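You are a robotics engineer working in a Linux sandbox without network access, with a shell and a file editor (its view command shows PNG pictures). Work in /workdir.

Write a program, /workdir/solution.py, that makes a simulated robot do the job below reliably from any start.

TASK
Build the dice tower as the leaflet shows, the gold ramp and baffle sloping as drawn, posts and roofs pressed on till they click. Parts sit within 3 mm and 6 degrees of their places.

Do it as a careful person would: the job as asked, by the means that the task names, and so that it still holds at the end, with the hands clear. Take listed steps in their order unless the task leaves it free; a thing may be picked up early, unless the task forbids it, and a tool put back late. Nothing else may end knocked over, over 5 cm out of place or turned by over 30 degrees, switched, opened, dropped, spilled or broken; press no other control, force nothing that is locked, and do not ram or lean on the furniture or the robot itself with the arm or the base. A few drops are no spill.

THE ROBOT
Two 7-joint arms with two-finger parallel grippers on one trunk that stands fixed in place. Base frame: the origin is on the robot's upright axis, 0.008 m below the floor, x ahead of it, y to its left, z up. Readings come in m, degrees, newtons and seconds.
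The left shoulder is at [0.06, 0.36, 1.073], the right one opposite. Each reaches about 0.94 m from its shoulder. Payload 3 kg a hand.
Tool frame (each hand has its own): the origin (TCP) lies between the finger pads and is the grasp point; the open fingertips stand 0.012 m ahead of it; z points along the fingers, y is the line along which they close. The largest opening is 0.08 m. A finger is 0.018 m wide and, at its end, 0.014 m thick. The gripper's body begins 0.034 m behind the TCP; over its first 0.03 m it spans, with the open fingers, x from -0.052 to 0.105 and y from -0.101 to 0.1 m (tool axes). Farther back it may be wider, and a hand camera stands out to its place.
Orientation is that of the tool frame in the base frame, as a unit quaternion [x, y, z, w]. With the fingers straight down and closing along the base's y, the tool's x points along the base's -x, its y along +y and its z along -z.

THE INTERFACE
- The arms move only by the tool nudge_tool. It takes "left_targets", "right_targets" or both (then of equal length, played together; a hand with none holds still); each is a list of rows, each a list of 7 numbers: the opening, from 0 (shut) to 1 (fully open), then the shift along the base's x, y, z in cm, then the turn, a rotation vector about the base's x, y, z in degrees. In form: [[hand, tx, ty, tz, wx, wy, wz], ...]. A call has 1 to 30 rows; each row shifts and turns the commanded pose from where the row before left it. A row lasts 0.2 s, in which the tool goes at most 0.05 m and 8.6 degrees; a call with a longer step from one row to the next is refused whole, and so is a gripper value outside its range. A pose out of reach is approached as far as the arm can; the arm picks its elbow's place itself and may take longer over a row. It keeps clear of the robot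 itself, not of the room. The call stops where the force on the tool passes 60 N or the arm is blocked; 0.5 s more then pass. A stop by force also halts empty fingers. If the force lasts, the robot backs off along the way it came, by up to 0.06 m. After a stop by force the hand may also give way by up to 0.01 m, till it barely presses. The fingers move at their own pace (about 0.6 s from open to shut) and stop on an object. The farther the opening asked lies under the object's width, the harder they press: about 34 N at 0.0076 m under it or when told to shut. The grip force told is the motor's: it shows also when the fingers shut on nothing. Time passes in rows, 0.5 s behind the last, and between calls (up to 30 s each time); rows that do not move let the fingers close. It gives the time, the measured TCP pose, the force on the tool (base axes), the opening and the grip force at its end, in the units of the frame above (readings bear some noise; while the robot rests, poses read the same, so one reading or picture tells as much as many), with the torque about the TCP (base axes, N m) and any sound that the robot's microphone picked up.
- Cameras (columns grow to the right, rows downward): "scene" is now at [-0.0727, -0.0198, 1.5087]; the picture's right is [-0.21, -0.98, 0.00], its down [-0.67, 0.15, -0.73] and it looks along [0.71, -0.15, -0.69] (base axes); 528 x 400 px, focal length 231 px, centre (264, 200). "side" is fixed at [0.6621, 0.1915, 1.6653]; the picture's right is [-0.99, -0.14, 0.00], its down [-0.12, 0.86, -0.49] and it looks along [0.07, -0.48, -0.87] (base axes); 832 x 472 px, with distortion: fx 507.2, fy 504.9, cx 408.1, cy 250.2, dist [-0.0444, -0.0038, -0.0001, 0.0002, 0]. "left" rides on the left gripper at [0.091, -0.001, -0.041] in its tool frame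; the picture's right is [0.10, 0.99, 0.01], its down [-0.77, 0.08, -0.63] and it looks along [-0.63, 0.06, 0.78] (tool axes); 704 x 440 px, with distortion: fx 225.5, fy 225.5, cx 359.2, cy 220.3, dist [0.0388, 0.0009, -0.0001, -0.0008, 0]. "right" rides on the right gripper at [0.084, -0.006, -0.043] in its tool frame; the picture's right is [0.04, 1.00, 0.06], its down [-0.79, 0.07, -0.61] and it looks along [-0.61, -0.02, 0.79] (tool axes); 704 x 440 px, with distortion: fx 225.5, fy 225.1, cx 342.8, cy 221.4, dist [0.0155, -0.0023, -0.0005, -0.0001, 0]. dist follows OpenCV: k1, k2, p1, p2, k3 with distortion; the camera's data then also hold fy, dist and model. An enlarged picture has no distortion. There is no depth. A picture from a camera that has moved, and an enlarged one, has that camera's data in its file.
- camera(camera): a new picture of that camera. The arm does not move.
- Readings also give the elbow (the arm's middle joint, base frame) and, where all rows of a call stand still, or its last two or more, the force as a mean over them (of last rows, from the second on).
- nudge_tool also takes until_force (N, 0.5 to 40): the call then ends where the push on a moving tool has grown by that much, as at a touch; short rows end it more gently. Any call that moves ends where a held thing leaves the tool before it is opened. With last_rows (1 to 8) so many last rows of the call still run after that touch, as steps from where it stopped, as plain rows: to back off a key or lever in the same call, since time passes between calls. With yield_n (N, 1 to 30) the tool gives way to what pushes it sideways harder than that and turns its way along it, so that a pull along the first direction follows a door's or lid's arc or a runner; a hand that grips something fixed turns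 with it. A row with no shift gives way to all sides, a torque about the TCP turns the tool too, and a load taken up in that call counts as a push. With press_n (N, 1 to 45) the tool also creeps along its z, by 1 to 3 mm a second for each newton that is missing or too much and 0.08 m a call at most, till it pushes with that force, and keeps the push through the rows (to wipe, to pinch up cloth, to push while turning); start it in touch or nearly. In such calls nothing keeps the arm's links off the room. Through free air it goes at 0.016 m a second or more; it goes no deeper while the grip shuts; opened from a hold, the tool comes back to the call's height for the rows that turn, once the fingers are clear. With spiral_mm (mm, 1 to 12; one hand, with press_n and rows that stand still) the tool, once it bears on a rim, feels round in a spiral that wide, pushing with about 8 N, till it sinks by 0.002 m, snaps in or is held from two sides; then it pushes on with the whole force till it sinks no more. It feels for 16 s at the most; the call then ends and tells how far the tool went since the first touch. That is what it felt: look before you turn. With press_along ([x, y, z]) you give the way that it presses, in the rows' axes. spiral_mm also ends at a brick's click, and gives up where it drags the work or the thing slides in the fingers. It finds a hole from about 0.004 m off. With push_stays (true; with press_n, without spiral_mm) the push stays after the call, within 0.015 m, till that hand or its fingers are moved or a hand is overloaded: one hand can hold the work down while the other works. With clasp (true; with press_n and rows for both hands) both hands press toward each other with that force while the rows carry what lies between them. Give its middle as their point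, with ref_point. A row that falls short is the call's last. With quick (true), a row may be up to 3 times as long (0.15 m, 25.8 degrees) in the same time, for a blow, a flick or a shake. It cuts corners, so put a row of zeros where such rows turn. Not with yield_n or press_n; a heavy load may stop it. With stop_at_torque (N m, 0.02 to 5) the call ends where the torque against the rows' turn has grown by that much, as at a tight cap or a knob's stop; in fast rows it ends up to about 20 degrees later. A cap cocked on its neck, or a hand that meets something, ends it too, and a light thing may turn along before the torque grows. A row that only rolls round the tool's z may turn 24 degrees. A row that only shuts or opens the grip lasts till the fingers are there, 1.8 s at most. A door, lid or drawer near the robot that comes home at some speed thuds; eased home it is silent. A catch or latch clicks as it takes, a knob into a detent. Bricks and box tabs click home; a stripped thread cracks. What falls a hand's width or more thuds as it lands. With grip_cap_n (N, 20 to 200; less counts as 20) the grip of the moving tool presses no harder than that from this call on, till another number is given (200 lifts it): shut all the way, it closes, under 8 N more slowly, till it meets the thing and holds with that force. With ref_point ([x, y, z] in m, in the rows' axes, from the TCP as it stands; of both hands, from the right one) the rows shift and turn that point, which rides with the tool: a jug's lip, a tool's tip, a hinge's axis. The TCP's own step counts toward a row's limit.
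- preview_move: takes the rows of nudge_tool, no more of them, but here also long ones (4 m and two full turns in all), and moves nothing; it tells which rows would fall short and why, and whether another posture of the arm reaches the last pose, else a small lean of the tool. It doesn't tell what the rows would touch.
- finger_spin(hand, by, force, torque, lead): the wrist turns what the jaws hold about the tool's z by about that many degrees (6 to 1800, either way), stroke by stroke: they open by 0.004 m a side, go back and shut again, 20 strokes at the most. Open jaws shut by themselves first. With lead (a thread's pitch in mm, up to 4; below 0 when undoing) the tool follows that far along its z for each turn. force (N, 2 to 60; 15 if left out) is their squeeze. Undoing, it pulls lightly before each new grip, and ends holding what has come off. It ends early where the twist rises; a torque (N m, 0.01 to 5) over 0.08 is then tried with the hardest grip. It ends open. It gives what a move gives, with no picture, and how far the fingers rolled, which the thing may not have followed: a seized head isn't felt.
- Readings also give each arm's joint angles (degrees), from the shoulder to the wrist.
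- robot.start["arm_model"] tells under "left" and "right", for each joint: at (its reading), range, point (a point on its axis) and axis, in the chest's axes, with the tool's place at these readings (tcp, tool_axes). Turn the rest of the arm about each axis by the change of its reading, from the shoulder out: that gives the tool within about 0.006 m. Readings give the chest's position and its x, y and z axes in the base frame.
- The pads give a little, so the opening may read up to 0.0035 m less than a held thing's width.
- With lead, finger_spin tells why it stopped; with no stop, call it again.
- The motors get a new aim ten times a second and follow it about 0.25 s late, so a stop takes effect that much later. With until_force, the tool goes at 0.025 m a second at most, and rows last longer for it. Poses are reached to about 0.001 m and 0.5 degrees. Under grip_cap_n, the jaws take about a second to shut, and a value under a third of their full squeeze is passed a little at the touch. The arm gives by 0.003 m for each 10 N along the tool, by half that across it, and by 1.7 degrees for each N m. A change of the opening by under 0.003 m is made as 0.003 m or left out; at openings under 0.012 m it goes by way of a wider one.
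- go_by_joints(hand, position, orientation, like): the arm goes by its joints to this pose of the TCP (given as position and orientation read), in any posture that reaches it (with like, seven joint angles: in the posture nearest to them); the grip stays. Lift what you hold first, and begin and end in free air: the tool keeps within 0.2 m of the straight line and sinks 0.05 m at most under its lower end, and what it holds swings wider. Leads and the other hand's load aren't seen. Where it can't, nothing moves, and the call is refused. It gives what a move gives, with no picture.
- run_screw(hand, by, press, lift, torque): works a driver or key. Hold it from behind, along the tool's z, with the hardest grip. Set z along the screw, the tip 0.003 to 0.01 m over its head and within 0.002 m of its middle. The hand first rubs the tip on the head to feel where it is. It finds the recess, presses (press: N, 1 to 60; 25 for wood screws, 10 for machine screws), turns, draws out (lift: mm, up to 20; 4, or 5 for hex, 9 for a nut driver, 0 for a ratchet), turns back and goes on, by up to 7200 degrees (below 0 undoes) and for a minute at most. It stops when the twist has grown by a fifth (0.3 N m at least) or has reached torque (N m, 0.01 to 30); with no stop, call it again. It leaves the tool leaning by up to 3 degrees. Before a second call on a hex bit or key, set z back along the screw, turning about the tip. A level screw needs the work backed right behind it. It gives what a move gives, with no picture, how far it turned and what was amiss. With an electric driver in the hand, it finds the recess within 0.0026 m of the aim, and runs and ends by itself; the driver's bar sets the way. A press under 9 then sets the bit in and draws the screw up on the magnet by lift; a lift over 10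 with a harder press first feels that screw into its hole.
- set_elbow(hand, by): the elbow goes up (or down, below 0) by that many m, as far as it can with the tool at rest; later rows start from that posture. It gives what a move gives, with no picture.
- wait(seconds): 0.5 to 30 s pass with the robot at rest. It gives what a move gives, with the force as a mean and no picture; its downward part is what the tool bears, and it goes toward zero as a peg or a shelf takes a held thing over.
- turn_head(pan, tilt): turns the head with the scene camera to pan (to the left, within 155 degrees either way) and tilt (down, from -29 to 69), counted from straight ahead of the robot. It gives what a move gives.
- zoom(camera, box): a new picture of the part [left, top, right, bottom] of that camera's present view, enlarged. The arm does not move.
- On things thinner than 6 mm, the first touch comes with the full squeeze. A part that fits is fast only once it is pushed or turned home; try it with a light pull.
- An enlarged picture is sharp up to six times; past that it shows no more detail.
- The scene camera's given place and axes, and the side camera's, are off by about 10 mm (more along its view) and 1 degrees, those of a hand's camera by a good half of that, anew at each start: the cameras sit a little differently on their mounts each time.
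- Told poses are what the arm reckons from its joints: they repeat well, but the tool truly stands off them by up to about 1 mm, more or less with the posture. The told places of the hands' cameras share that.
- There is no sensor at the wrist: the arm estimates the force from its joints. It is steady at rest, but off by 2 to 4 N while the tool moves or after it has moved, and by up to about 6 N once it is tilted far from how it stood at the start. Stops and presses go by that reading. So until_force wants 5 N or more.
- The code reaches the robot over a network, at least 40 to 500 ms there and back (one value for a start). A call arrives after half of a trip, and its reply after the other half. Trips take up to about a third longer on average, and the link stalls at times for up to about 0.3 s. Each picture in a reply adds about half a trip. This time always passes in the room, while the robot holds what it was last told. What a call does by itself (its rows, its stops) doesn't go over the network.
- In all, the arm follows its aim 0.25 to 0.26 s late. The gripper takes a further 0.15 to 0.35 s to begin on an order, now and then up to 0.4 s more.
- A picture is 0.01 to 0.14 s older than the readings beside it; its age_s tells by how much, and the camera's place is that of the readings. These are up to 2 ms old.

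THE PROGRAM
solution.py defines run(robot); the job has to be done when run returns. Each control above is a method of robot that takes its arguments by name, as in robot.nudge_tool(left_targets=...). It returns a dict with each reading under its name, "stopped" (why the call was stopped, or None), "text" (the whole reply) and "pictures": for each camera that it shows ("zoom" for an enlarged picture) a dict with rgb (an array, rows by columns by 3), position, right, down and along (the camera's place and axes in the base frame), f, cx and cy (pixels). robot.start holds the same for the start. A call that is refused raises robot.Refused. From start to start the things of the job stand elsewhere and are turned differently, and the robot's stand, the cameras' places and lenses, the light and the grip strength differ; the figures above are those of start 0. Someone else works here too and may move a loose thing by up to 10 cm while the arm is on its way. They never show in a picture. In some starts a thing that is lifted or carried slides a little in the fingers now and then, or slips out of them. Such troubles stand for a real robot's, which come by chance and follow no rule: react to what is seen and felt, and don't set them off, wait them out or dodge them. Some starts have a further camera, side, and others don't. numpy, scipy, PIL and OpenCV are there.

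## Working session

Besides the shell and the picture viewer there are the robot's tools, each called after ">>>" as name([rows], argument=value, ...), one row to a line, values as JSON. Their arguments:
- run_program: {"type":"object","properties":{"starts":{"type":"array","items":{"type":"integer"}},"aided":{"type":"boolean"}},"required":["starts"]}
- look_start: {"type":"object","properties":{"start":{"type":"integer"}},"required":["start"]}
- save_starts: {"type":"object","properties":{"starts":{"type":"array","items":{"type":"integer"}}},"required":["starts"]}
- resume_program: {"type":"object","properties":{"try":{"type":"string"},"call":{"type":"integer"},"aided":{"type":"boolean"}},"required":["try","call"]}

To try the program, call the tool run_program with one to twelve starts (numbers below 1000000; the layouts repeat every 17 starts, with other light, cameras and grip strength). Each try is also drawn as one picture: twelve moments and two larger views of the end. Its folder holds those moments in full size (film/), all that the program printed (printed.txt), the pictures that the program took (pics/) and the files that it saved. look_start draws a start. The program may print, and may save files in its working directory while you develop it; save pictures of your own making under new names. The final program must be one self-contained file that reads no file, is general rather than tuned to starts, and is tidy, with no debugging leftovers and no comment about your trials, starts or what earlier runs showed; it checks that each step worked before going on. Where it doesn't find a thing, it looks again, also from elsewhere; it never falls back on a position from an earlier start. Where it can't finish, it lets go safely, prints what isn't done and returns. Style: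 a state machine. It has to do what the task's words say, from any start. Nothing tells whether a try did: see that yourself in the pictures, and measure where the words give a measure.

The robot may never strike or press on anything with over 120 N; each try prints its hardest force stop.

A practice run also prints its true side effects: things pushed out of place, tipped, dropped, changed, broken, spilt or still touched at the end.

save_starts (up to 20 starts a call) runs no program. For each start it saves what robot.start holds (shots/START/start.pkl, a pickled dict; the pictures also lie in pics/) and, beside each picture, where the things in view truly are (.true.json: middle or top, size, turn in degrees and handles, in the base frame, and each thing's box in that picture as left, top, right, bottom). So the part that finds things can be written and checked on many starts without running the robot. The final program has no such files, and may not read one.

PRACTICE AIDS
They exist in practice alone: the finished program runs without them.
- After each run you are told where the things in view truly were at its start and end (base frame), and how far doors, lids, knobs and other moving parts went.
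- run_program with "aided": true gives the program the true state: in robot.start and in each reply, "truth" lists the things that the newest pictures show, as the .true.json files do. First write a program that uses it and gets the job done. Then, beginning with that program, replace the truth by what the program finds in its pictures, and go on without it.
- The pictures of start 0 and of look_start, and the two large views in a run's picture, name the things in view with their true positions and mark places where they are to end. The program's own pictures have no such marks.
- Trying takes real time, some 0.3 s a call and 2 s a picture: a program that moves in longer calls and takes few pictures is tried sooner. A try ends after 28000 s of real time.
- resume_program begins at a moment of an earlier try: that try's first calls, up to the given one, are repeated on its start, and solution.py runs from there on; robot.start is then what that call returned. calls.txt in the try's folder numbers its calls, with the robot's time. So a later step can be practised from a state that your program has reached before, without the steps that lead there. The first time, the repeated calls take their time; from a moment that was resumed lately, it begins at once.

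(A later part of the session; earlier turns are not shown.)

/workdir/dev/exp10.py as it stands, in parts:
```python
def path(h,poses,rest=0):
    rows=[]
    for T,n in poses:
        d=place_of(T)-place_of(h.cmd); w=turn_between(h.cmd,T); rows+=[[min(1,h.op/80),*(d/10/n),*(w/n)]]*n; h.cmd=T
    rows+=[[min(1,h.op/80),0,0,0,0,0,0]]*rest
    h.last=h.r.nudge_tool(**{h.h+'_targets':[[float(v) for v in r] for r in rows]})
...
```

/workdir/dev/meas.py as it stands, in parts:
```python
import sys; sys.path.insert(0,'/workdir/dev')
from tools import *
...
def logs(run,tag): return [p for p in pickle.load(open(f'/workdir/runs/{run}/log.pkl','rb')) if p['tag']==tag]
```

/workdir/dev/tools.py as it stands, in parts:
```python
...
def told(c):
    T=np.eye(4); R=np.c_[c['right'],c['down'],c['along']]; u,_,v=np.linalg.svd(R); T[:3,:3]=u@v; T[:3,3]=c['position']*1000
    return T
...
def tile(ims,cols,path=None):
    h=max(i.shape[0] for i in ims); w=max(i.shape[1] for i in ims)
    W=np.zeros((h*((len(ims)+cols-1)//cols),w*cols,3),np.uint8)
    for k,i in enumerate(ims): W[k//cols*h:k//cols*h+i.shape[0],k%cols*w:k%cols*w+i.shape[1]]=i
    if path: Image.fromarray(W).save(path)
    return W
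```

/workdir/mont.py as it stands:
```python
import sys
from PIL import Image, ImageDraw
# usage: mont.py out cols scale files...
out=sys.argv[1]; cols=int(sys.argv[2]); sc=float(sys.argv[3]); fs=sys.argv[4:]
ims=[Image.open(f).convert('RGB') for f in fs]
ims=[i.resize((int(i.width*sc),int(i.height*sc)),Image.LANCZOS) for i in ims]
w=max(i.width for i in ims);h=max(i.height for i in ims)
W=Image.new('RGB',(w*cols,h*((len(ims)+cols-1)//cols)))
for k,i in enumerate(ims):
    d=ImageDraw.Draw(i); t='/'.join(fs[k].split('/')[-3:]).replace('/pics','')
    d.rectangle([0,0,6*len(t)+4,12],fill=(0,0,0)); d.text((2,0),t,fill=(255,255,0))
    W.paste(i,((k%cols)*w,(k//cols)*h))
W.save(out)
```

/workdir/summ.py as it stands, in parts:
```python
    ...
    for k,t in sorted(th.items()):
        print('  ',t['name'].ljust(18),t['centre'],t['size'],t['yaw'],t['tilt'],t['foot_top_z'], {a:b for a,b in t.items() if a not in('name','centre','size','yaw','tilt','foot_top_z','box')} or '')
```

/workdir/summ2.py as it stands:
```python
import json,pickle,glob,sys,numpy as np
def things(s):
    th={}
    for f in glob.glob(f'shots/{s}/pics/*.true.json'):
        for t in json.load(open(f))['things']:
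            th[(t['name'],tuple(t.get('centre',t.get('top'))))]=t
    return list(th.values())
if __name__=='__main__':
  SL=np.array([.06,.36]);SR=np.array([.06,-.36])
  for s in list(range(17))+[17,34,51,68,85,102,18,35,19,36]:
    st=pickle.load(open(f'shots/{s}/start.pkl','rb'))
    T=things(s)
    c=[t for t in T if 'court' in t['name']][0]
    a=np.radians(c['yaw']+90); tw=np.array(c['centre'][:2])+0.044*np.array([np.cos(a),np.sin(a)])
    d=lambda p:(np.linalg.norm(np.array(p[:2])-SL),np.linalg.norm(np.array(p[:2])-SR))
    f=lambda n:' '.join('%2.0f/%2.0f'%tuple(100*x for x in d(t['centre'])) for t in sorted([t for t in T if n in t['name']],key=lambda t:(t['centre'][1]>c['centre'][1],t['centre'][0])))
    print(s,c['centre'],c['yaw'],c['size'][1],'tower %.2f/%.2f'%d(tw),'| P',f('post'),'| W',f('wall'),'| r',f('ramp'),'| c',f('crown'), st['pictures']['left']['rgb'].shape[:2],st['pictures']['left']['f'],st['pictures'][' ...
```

View /workdir/v/a.png

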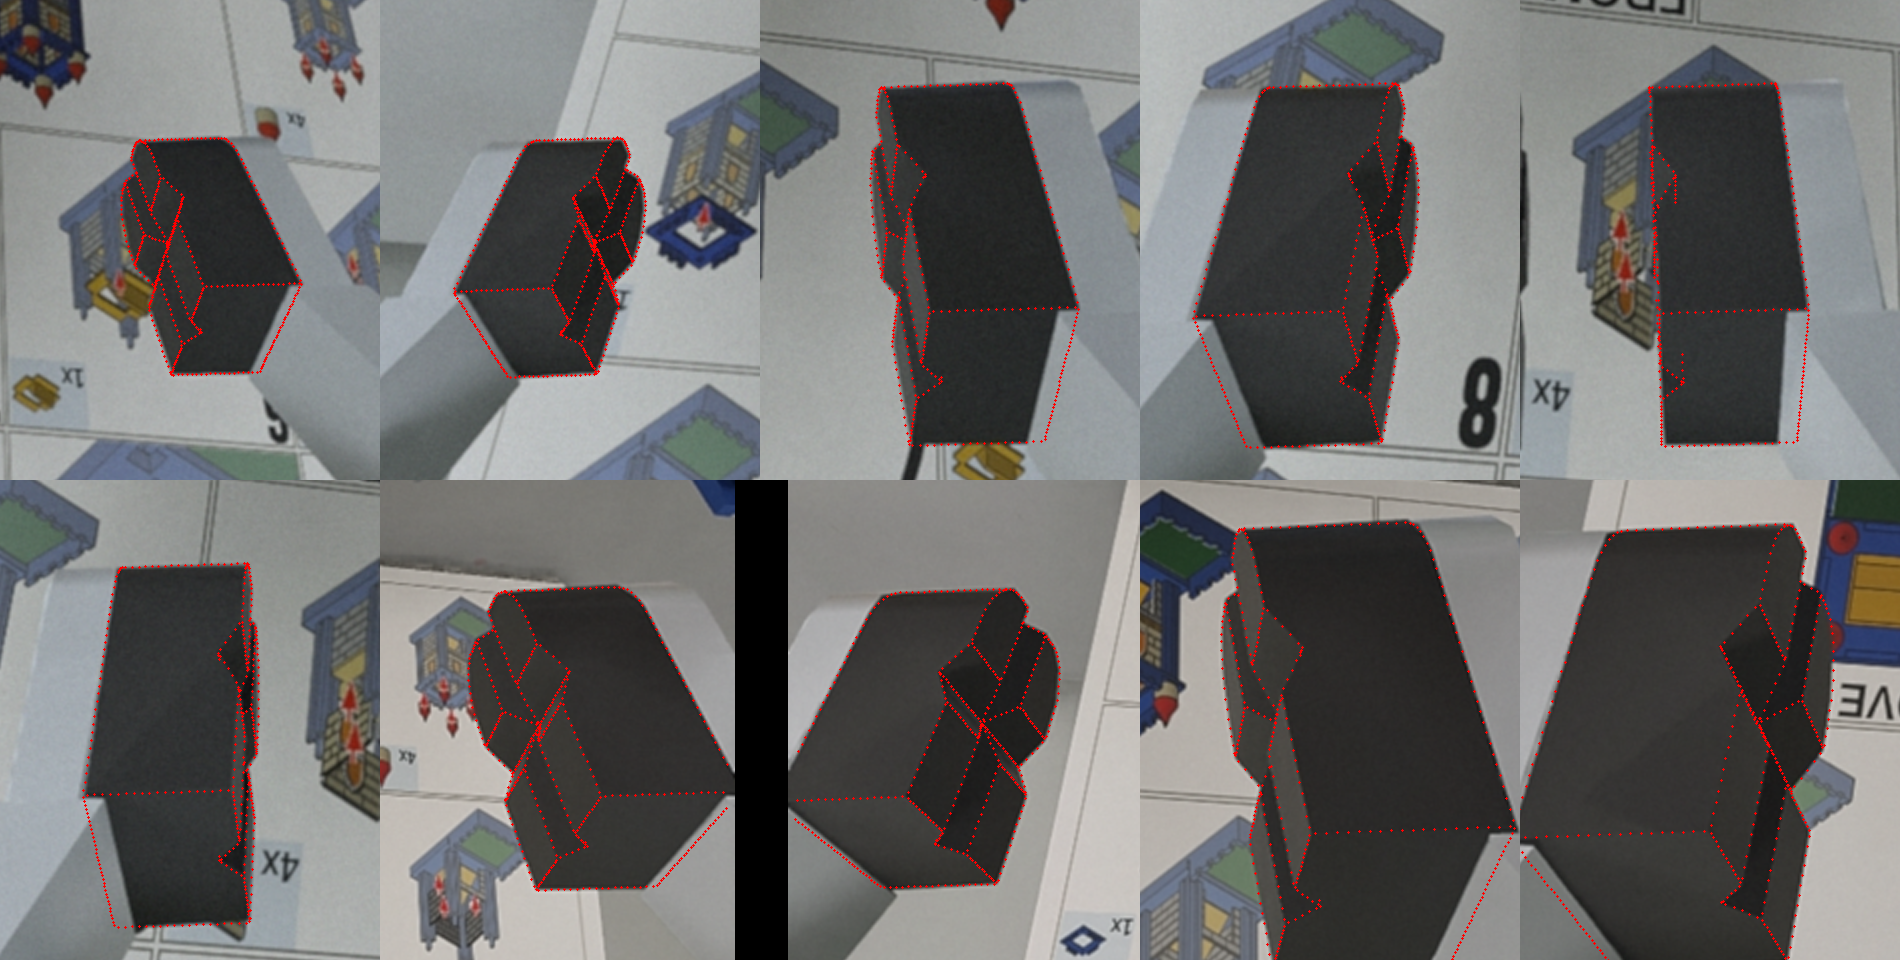

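```bash
cd /workdir && export OMP_NUM_THREADS=1 OPENBLAS_NUM_THREADS=1 && python3 summ2.py | head -17 | sed 's/(440.*//' ; python3 - <<'EOF'
import pickle,numpy as np
np.set_printoptions(suppress=True,precision=4,linewidth=200)
st=pickle.load(open('/workdir/shots/0/start.pkl','rb'))
print(st.keys())
for h in ('left','right'):
    m=st['arm_model'][h]
    print(h,m)
print({k:(v if not hasattr(v,'shape') or v.size<10 else v.shape) for k,v in st['pictures']['scene'].items()})
print({k:(v if not hasattr(v,'shape') or v.size<10 else v.shape) for k,v in st['pictures']['left'].items()})
for s in range(20):
    st=pickle.load(open(f'/workdir/shots/{s}/start.pkl','rb'))
    print(s,st['left_position'],st['right_position'],st['chest position'],st['head pan, tilt'],list(st['pictures']))
EOF
```

```text
0 [0.769, -0.309, 0.762] -90.0 0.197 tower 1.01/0.75 | P 85/67 89/70 93/74 97/78 | W 107/59 110/63 113/67 116/72 81/72 85/76 89/79 93/83 | r 82/81 | c 130/76 
1 [0.784, -0.042, 0.75] -90.0 0.197 tower 0.87/0.83 | P 71/76 75/80 79/84 82/88 | W 96/68 98/72 101/76 104/81 66/81 70/85 74/89 79/93 | r 81/103 | c 109/73 
2 [0.769, 0.025, 0.751] -61.0 0.192 tower 0.81/0.85 | P 67/82 71/86 74/89 78/93 | W 92/73 94/77 97/82 100/86 62/87 66/90 70/94 74/97 | r 70/106 | c 106/81 
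3 [0.828, -0.185, 0.749] -131.0 0.188 tower 0.99/0.81 | P 79/74 82/77 86/81 90/85 | W 102/66 105/70 108/75 111/79 74/79 78/82 82/86 86/89 | r 76/88 | c 115/70 
4 [0.712, -0.355, 0.747] -97.0 0.198 tower 1.00/0.70 | P 83/64 87/68 91/72 95/76 | W 106/56 109/61 112/65 115/69 79/69 83/73 87/77 91/80 | r 97/87 | c 129/77 
5 [0.741, -0.26, 0.764] -90.0 0.194 tower 0.95/0.73 | P 81/70 85/74 89/78 92/81 | W 104/62 107/66 110/70 113/74 77/75 81/79 85/82 89/86 | r 86/95 | c 117/65 
6 [0.728, -0.226, 0.761] -96.0 0.2 tower 0.92/0.72 | P 79/72 83/76 87/80 91/84 | W 101/63 105/67 108/72 111/76 75/77 79/81 83/85 87/88 | r 83/91 | c 119/77 
7 [0.67, -0.286, 0.754] -117.0 0.188 tower 0.93/0.65 | P 82/65 86/69 90/73 94/76 | W 105/58 108/62 111/66 114/70 78/71 82/74 86/78 90/81 | r 88/85 | c 123/75 
8 [0.738, -0.174, 0.746] -99.0 0.195 tower 0.90/0.74 | P 76/71 80/75 84/79 87/83 | W 99/62 102/67 105/71 108/75 72/77 76/80 80/84 84/87 | r 84/102 | c 119/81 
9 [0.789, -0.15, 0.751] -62.0 0.202 tower 0.91/0.80 | P 74/74 78/78 82/82 86/86 | W 98/65 101/70 104/74 107/78 70/79 74/83 78/87 82/91 | r 78/100 | c 116/77 
10 [0.729, -0.05, 0.752] -83.0 0.189 tower 0.82/0.78 | P 72/78 76/81 80/85 83/89 | W 97/69 99/74 102/78 105/82 68/83 72/86 75/90 79/93 | r 89/110 | c 110/77 
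11 [0.754, -0.109, 0.76] -65.0 0.191 tower 0.86/0.78 | P 75/75 78/79 82/83 86/86 | W 99/67 101/71 104/75 107/79 70/80 74/84 78/87 82/91 | r 100/82 | c 116/77 
12 [0.828, -0.161, 0.749] -83.0 0.191 tower 0.96/0.84 | P 76/73 80/77 84/81 88/85 | W 100/65 103/69 106/73 109/77 72/79 76/82 80/86 84/89 | r 87/100 | c 105/59 
13 [0.684, -0.159, 0.76] -95.0 0.189 tower 0.85/0.70 | P 77/71 80/75 84/79 87/83 | W 100/63 103/68 106/72 109/76 72/77 76/80 79/84 83/87 | r 80/94 | c 113/63 
14 [0.784, -0.204, 0.751] -78.0 0.194 tower 0.95/0.78 | P 79/70 83/74 87/78 90/82 | W 102/62 105/66 108/70 111/75 75/76 79/79 83/83 87/86 | r 77/85 | c 115/68 
15 [0.824, -0.146, 0.764] -125.0 0.198 tower 0.96/0.82 | P 77/76 81/79 85/83 89/87 | W 100/67 103/71 106/75 109/80 73/81 77/84 81/88 85/92 | r 85/99 | c 109/66 
16 [0.716, -0.285, 0.76] -101.0 0.187 tower 0.96/0.70 | P 82/68 86/71 90/75 93/79 | W 105/60 108/64 111/68 114/72 78/73 82/76 86/80 90/83 | r 88/95 | c 125/76 
dict_keys(['stopped', 'text', 'clock', 'left_position', 'left_orientation', 'left_contact_force', 'left_torque', 'left_width', 'left_grasp_force', 'left_joint angles', 'left_elbow', 'right_position', 'right_orientation', 'right_contact_force', 'right_torque', 'right_width', 'right_grasp_force', 'right_joint angles', 'right_elbow', 'chest position', 'chest axes', 'head pan, tilt', 'pictures', 'arm_model'])
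left {'at': [27.71, 21.95, 6.25, 98.58, -2.72, 59.62, 34.93], 'range': [[-164.0, 164.0], [-99.0, 99.0], [-164.0, 164.0], [6.0, 174.0], [-164.0, 164.0], [-33.0, 179.0], [-209.0, 119.0]], 'point': [[0.06, 0.36, 0.0], [0.06, 0.36, 0.0], [0.1646, 0.3051, 0.2931], [0.2277, 0.2617, 0.2624], [0.5359, 0.0516, 0.1393], [0.5359, 0.0516, 0.1393], [0.6081, 0.0013, 0.0323]], 'axis': [[0.0, 0.0, -1.0], [0.4651, 0.8853, 0.0], [-0.3309, 0.1738, -0.9275], [0.5517, 0.833, -0.0407], [-0.7077, 0.4934, 0.5058], [0.572, 0.8203, 0.0001], [-0.0001, -0.0001, 1.0]], 'slides': [False, False, False, False, False, False, False], 'tcp': [0.6081, 0.0013, -0.0677], 'tool_axes': [[-1.0, -0.0006, -0.0001], [-0.0006, 1.0, 0.0001], [0.0001, 0.0001, -1.0]]}
right {'at': [2.41, -40.21, 0.01, 153.29, -0.05, 66.83, 2.46], 'range': [[-164.0, 164.0], [-99.0, 99.0], [-164.0, 164.0], [6.0, 174.0], [-164.0, 164.0], [-33.0, 179.0], [-209.0, 119.0]], 'point': [[0.06, -0.36, 0.0], [0.06, -0.36, 0.0], [-0.1438, -0.3686, 0.2413], [-0.0809, -0.3659, 0.2946], [0.3044, -0.3497, 0.22], [0.3044, -0.3497, 0.22], [0.3925, -0.346, 0.1131]], 'axis': [[0.0, 0.0, 1.0], [-0.042, 0.9991, 0.0], [-0.6451, -0.0271, 0.7637], [-0.0422, 0.9991, -0.0002], [0.9192, 0.0387, -0.3919], [-0.0425, 0.9991, -0.0009], [0.0017, -0.0008, -1.0]], 'slides': [False, False, False, False, False, False, False], 'tcp': [0.3926, -0.3461, 0.0131], 'tool_axes': [[-1.0, 0.0005, -0.0017], [0.0005, 1.0, -0.0008], [0.0017, -0.0008, -1.0]]}
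{'position': array([-0.0727, -0.0198,  1.5087]), 'right': array([-0.2117, -0.9773,  0.    ]), 'down': array([-0.6731,  0.1458, -0.7251]), 'along': array([ 0.7086, -0.1535, -0.6887]), 'f': 230.9, 'cx': 264.0, 'cy': 200.0, 'age_s': 0.034, 'rgb': (400, 528, 3)}
{'position': array([0.518 , 0.0005, 1.0469]), 'right': array([-0.1056,  0.9944, -0.0038]), 'down': array([0.7736, 0.0845, 0.6281]), 'along': array([ 0.6249,  0.0634, -0.7781]), 'f': 225.5, 'cx': 359.2, 'cy': 220.3, 'fy': 225.5, 'dist': array([ 0.0388,  0.0009, -0.0001, -0.0008,  0.    ]), 'model': 'radial', 'age_s': 0.037, 'rgb': (440, 704, 3)}
0 [0.608, 0.0016, 1.0052] [0.3929, -0.3459, 1.0862] [0.0, 0.0003, 1.0731] [-12.2, 43.5] ['scene', 'right', 'left', 'side']
1 [0.6115, 0.1078, 1.0275] [0.4769, -0.2788, 1.0332] [-0.0, -0.0001, 1.0729] [-0.9, 42.8] ['scene', 'right', 'left', 'side']
2 [0.6025, 0.3152, 0.9867] [0.6532, -0.245, 1.0215] [0.0001, 0.0001, 1.073] [8.0, 42.9] ['scene', 'right', 'left', 'side']
3 [0.6548, 0.1466, 1.0119] [0.5885, -0.3766, 1.0254] [0.0002, -0.0, 1.0731] [-2.5, 42.7] ['scene', 'right', 'left', 'side']
4 [0.4823, 0.0519, 1.0311] [0.5243, -0.4378, 1.0258] [-0.0001, -0.0, 1.0728] [-19.3, 42.5] ['scene', 'right', 'left', 'side']
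5 [0.6767, 0.0403, 1.0674] [0.3901, -0.4228, 1.0394] [-0.0001, 0.0001, 1.0731] [-11.6, 39.7] ['scene', 'right', 'left', 'side']
6 [0.6635, 0.0371, 1.0562] [0.4067, -0.3467, 1.0083] [0.0002, 0.0, 1.073] [-6.8, 42.7] ['scene', 'right', 'left', 'side']
7 [0.5201, 0.0314, 1.0879] [0.4926, -0.3698, 0.9925] [-0.0, -0.0001, 1.073] [-17.4, 44.2] ['scene', 'right', 'left', 'side']
8 [0.4852, 0.1798, 0.991] [0.5046, -0.3515, 1.0706] [-0.0001, -0.0, 1.0729] [-2.9, 43.4] ['scene', 'right', 'left', 'side']
9 [0.6089, 0.2684, 0.9821] [0.6003, -0.306, 1.0042] [-0.0, 0.0001, 1.0731] [-1.6, 43.3] ['scene', 'right', 'left', 'side']
10 [0.6136, 0.2553, 0.9893] [0.4917, -0.2144, 1.0431] [-0.0001, -0.0001, 1.073] [0.6, 43.5] ['scene', 'right', 'left', 'side']
11 [0.6336, 0.2215, 1.038] [0.6547, -0.2434, 1.0921] [-0.0002, 0.0, 1.0729] [0.6, 42.8] ['scene', 'right', 'left', 'side']
12 [0.6156, 0.126, 1.0041] [0.513, -0.3561, 1.0027] [-0.0001, -0.0001, 1.0729] [-10.9, 42.5] ['scene', 'right', 'left', 'side']
13 [0.4909, 0.1508, 1.0589] [0.4496, -0.3124, 1.0297] [-0.0, 0.0, 1.073] [-14.1, 36.3] ['scene', 'right', 'left', 'side']
14 [0.5535, 0.0171, 1.071] [0.4474, -0.3213, 1.024] [-0.0002, -0.0001, 1.0729] [-10.6, 43.2] ['scene', 'right', 'left', 'side']
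15 [0.5282, 0.1022, 1.0213] [0.5802, -0.3819, 1.0519] [-0.0001, 0.0001, 1.073] [-7.1, 41.5] ['scene', 'right', 'left', 'side']
16 [0.6898, 0.0365, 1.0114] [0.4881, -0.4725, 1.0922] [-0.0, -0.0001, 1.073] [-15.9, 41.8] ['scene', 'right', 'left', 'side']
17 [0.6455, -0.0147, 0.9959] [0.3761, -0.4565, 1.0484] [-0.0001, 0.0001, 1.073] [-12.6, 34.3] ['scene', 'right', 'left', 'side']
18 [0.4187, 0.579, 1.0412] [0.5302, -0.293, 1.0184] [-0.0, 0.0, 1.0731] [-0.6, 42.7] ['scene', 'right', 'left', 'side']
19 [0.526, 0.2145, 1.0185] [0.6118, -0.1665, 1.0697] [0.0001, 0.0001, 1.0731] [6.7, 42.2] ['scene', 'right', 'left', 'side']
```

```bash
cd /workdir && ls -t v | head -30; ls shots/1 shots/1/pics; cat dev/s1.py | head -40
```

```text
a.png
b.png
shots/1:
pics
start.pkl

shots/1/pics:
000_left.json
000_left.png
000_left.true.json
000_right.json
000_right.png
000_right.true.json
000_scene.json
000_scene.png
000_scene.true.json
000_side.json
000_side.png
000_side.true.json
from meas import *
r='008_start17'
P=logs(r,'fingers')
D=pickle.load(open('dev/court2.pkl','rb'))[1][0]
g=lambda a:(255*(a/255.)**.5).astype(np.uint8)
ims=[cv2.resize(g(P[0]['rgb'][130:330,0:160]),None,fx=3,fy=3,interpolation=cv2.INTER_CUBIC),cv2.resize(g(P[0]['rgb'][110:310,544:]),None,fx=3,fy=3,interpolation=cv2.INTER_CUBIC)]
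for p,sg in [(P[2],1),(P[1],-1)]:
    q=dict(p); q['rgb']=g(p['rgb'])
    # plane x=9 of the tool; picture axes: y (from the pad face), z
    F=p['tool']@shift(9,sg*p['width']/2,0)@np.array([[0,0,1,0],[1,0,0,0],[0,1,0,0],[0,0,0,1.]])
    ims.append(rect(q,told(p)@D,F,-8 if sg>0 else -24,24 if sg>0 else 8,-22,18,15,2))
tile(ims,4,'v/a.png')
```

```bash
cd /workdir && export OMP_NUM_THREADS=1 OPENBLAS_NUM_THREADS=1 && cat > dev/maps.py <<'EOF'
import sys; sys.path.insert(0,'/workdir/dev'); sys.path.insert(0,'/workdir')
from tools import *
from summ2 import things
ims=[]
for s in range(17):
    st=pickle.load(open(f'shots/{s}/start.pkl','rb')); c=st['pictures']['side']; T=told(c)
    z=[t for t in things(s) if 'court' in t['name']][0]['foot_top_z'][0]*1000
    k=.45; ys=np.arange(560,-900,-1/k); xs=np.arange(1120,450,-1/k); Y,X=np.meshgrid(ys,xs)
    P=np.stack([X,Y,0*X+z+10],-1).reshape(-1,3); q=(P-T[:3,3])@T[:3,:3]
    K=np.array([[c['f'],0,c['cx']],[0,c.get('fy',c['f']),c['cy']],[0,0,1]])
    uv=cv2.projectPoints(q,np.zeros(3),np.zeros(3),K,np.array(c.get('dist',np.zeros(5))))[0].reshape(X.shape+(2,)).astype(np.float32)
    im=cv2.remap(c['rgb'],uv,None,cv2.INTER_CUBIC)
    f=lambda x,y:(int((560-y)*k),int((1120-x)*k))
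    for y in(360,-360):
        cv2.circle(im,f(60,y),int(790*k),(255,0,0),1); cv2.circle(im,f(60,y),int(860*k),(255,255,0),1)
    cv2.putText(im,str(s),(3,20),0,.7,(255,0,255),2); ims.append(im)
tile(ims,3,'v/a.png')
EOF
python3 dev/maps.py
```

```text
(no output)
```

View /workdir/v/a.png

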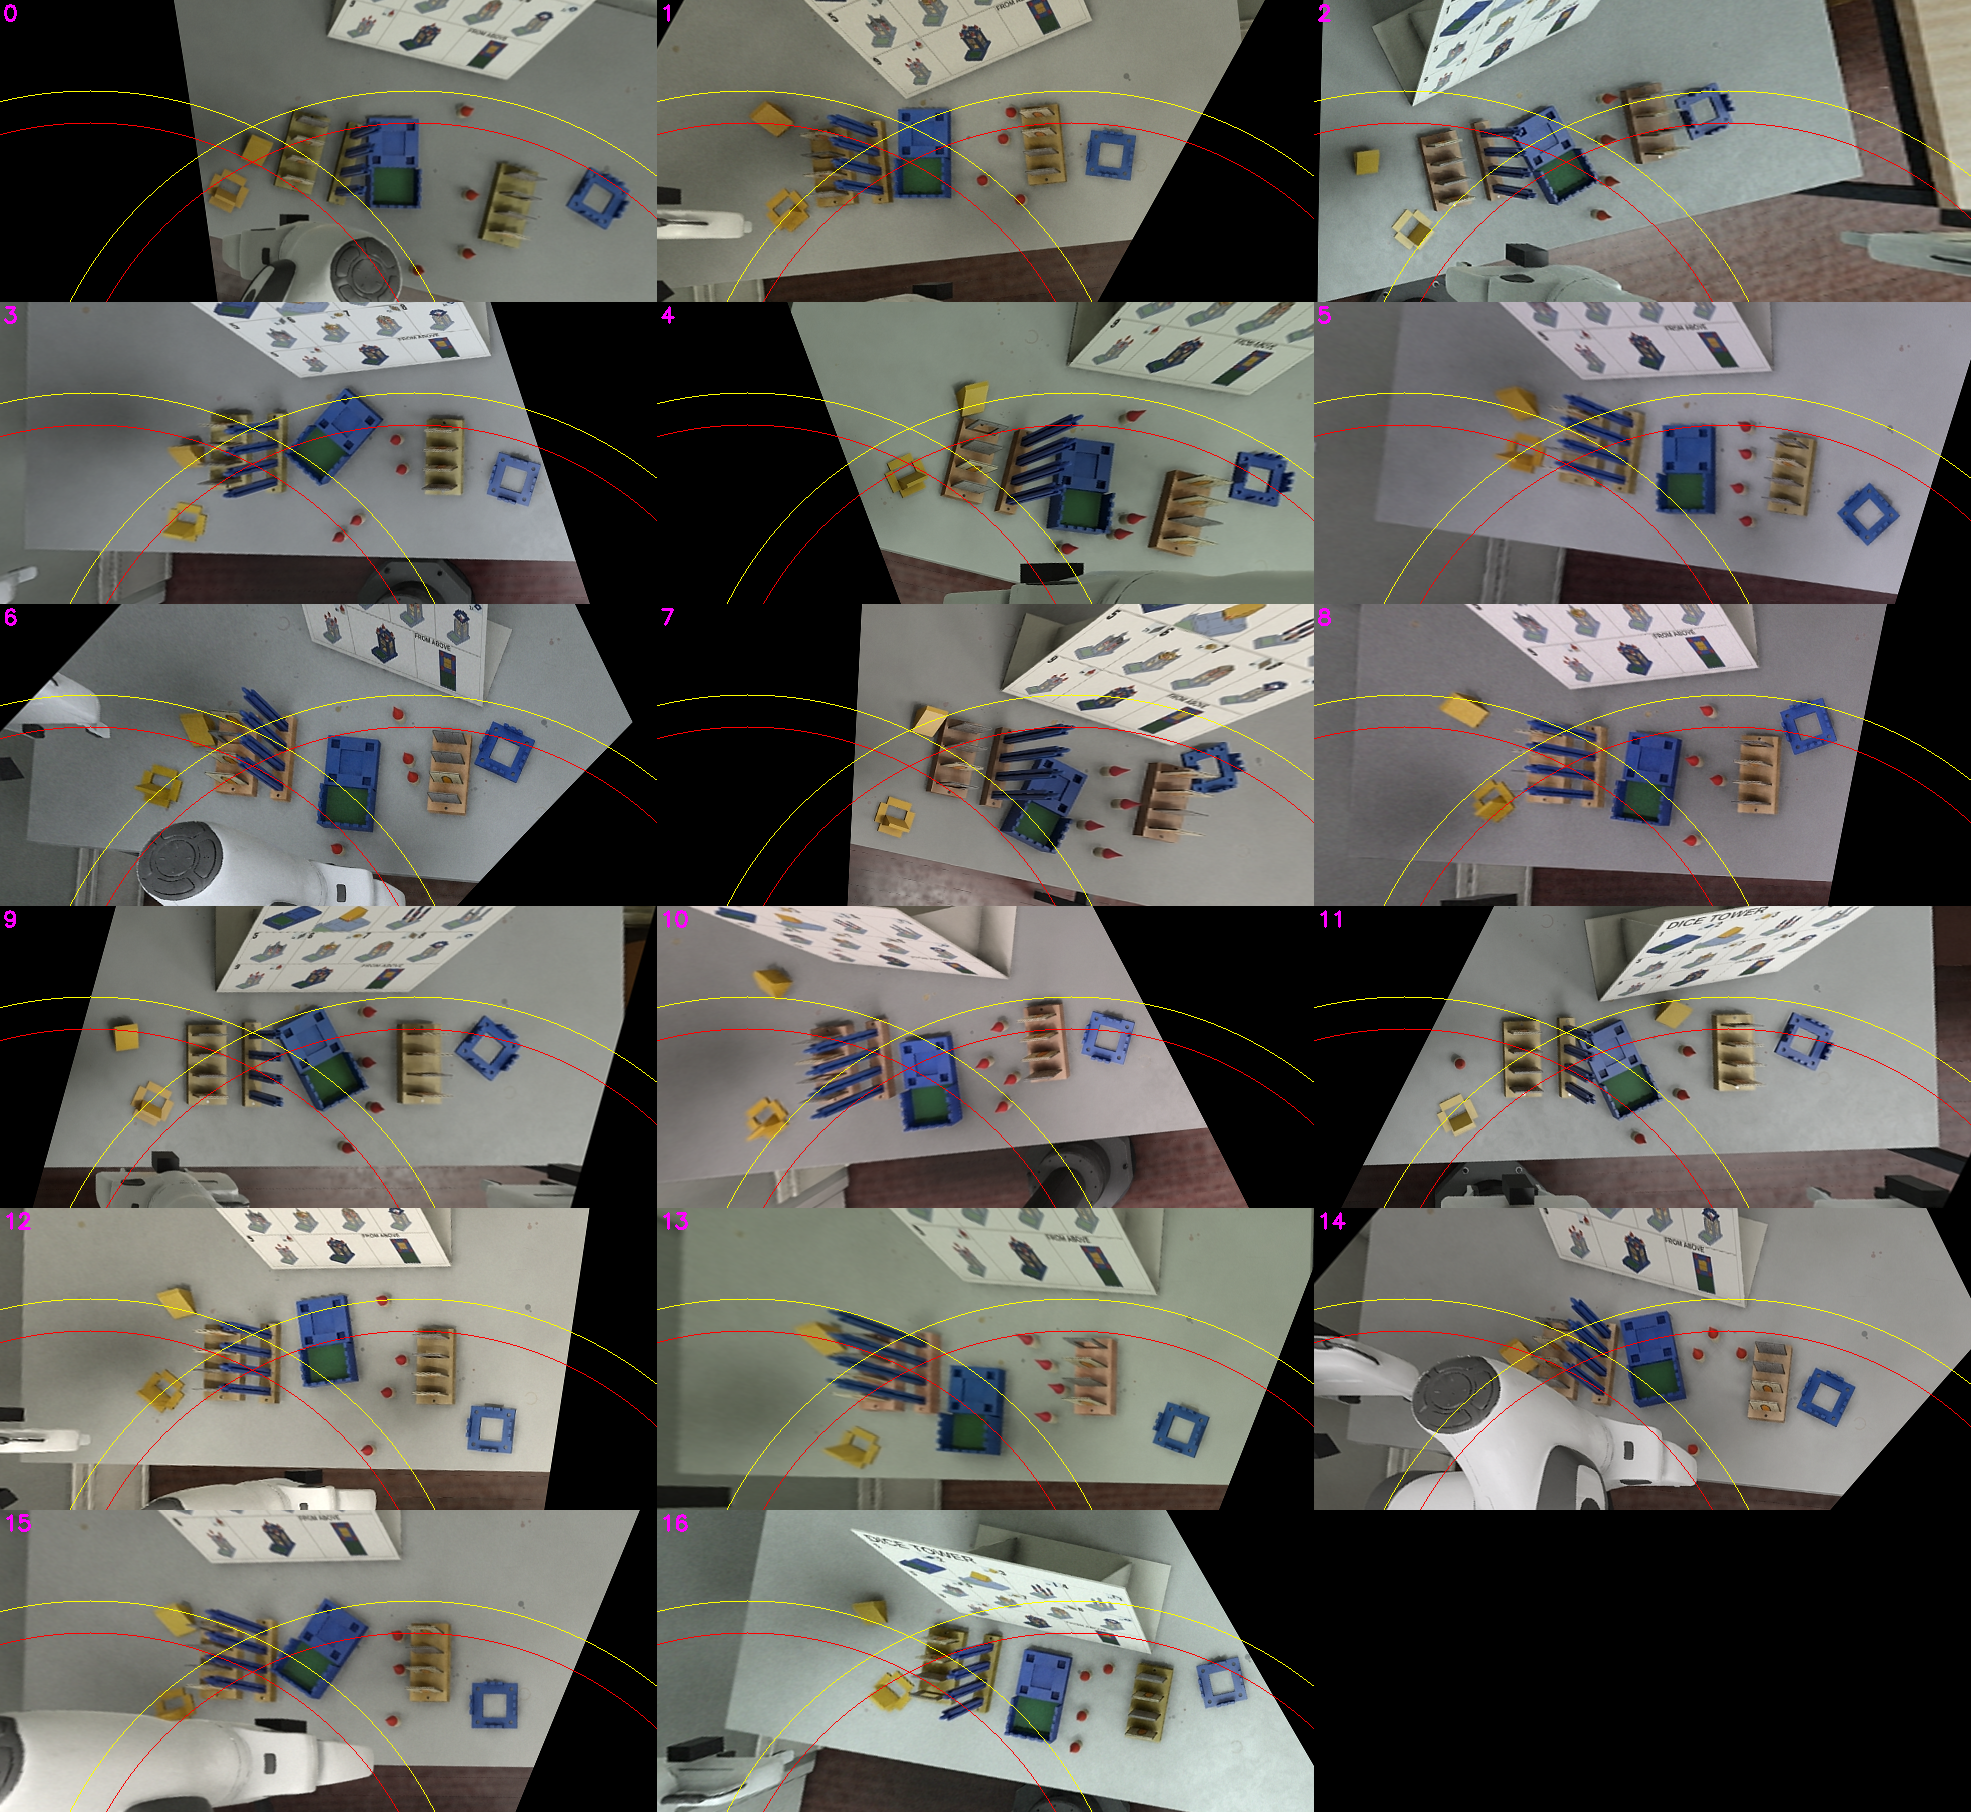

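```bash
cd /workdir && export OMP_NUM_THREADS=1 OPENBLAS_NUM_THREADS=1 && cat > dev/m6.py <<'EOF'
from meas import *
P=logs('010_start26','baffle'); print([t for t in P[0]['truth'] if 'baffle' in t['name'] or 'ramp' in t['name']])
ims=[p['rgb'] for p in P[:3]+logs('007_start17','ramp')[:3]+logs('008_start17','roof')[:3]]
print(len(logs('007_start17','ramp')),len(logs('008_start17','roof')),len(logs('007_start17','baffle')))
tile(ims,3,'v/a.png')
EOF
python3 dev/m6.py; python3 mont.py v/b.png 2 1 runs/005_start0/pics/{09[5-9],10[01]}*.png
```

```text
[{'name': 'dice ramp', 'centre': [0.833, 0.278, 0.752], 'size': [0.05, 0.054, 0.032], 'yaw': -81.0, 'tilt': 0, 'foot_top_z': [0.736, 0.768]}, {'name': 'dice baffle', 'centre': [0.686, 0.217, 0.751], 'size': [0.086, 0.086, 0.03], 'yaw': -116.0, 'tilt': 0, 'foot_top_z': [0.736, 0.766]}]
3 4 5
```

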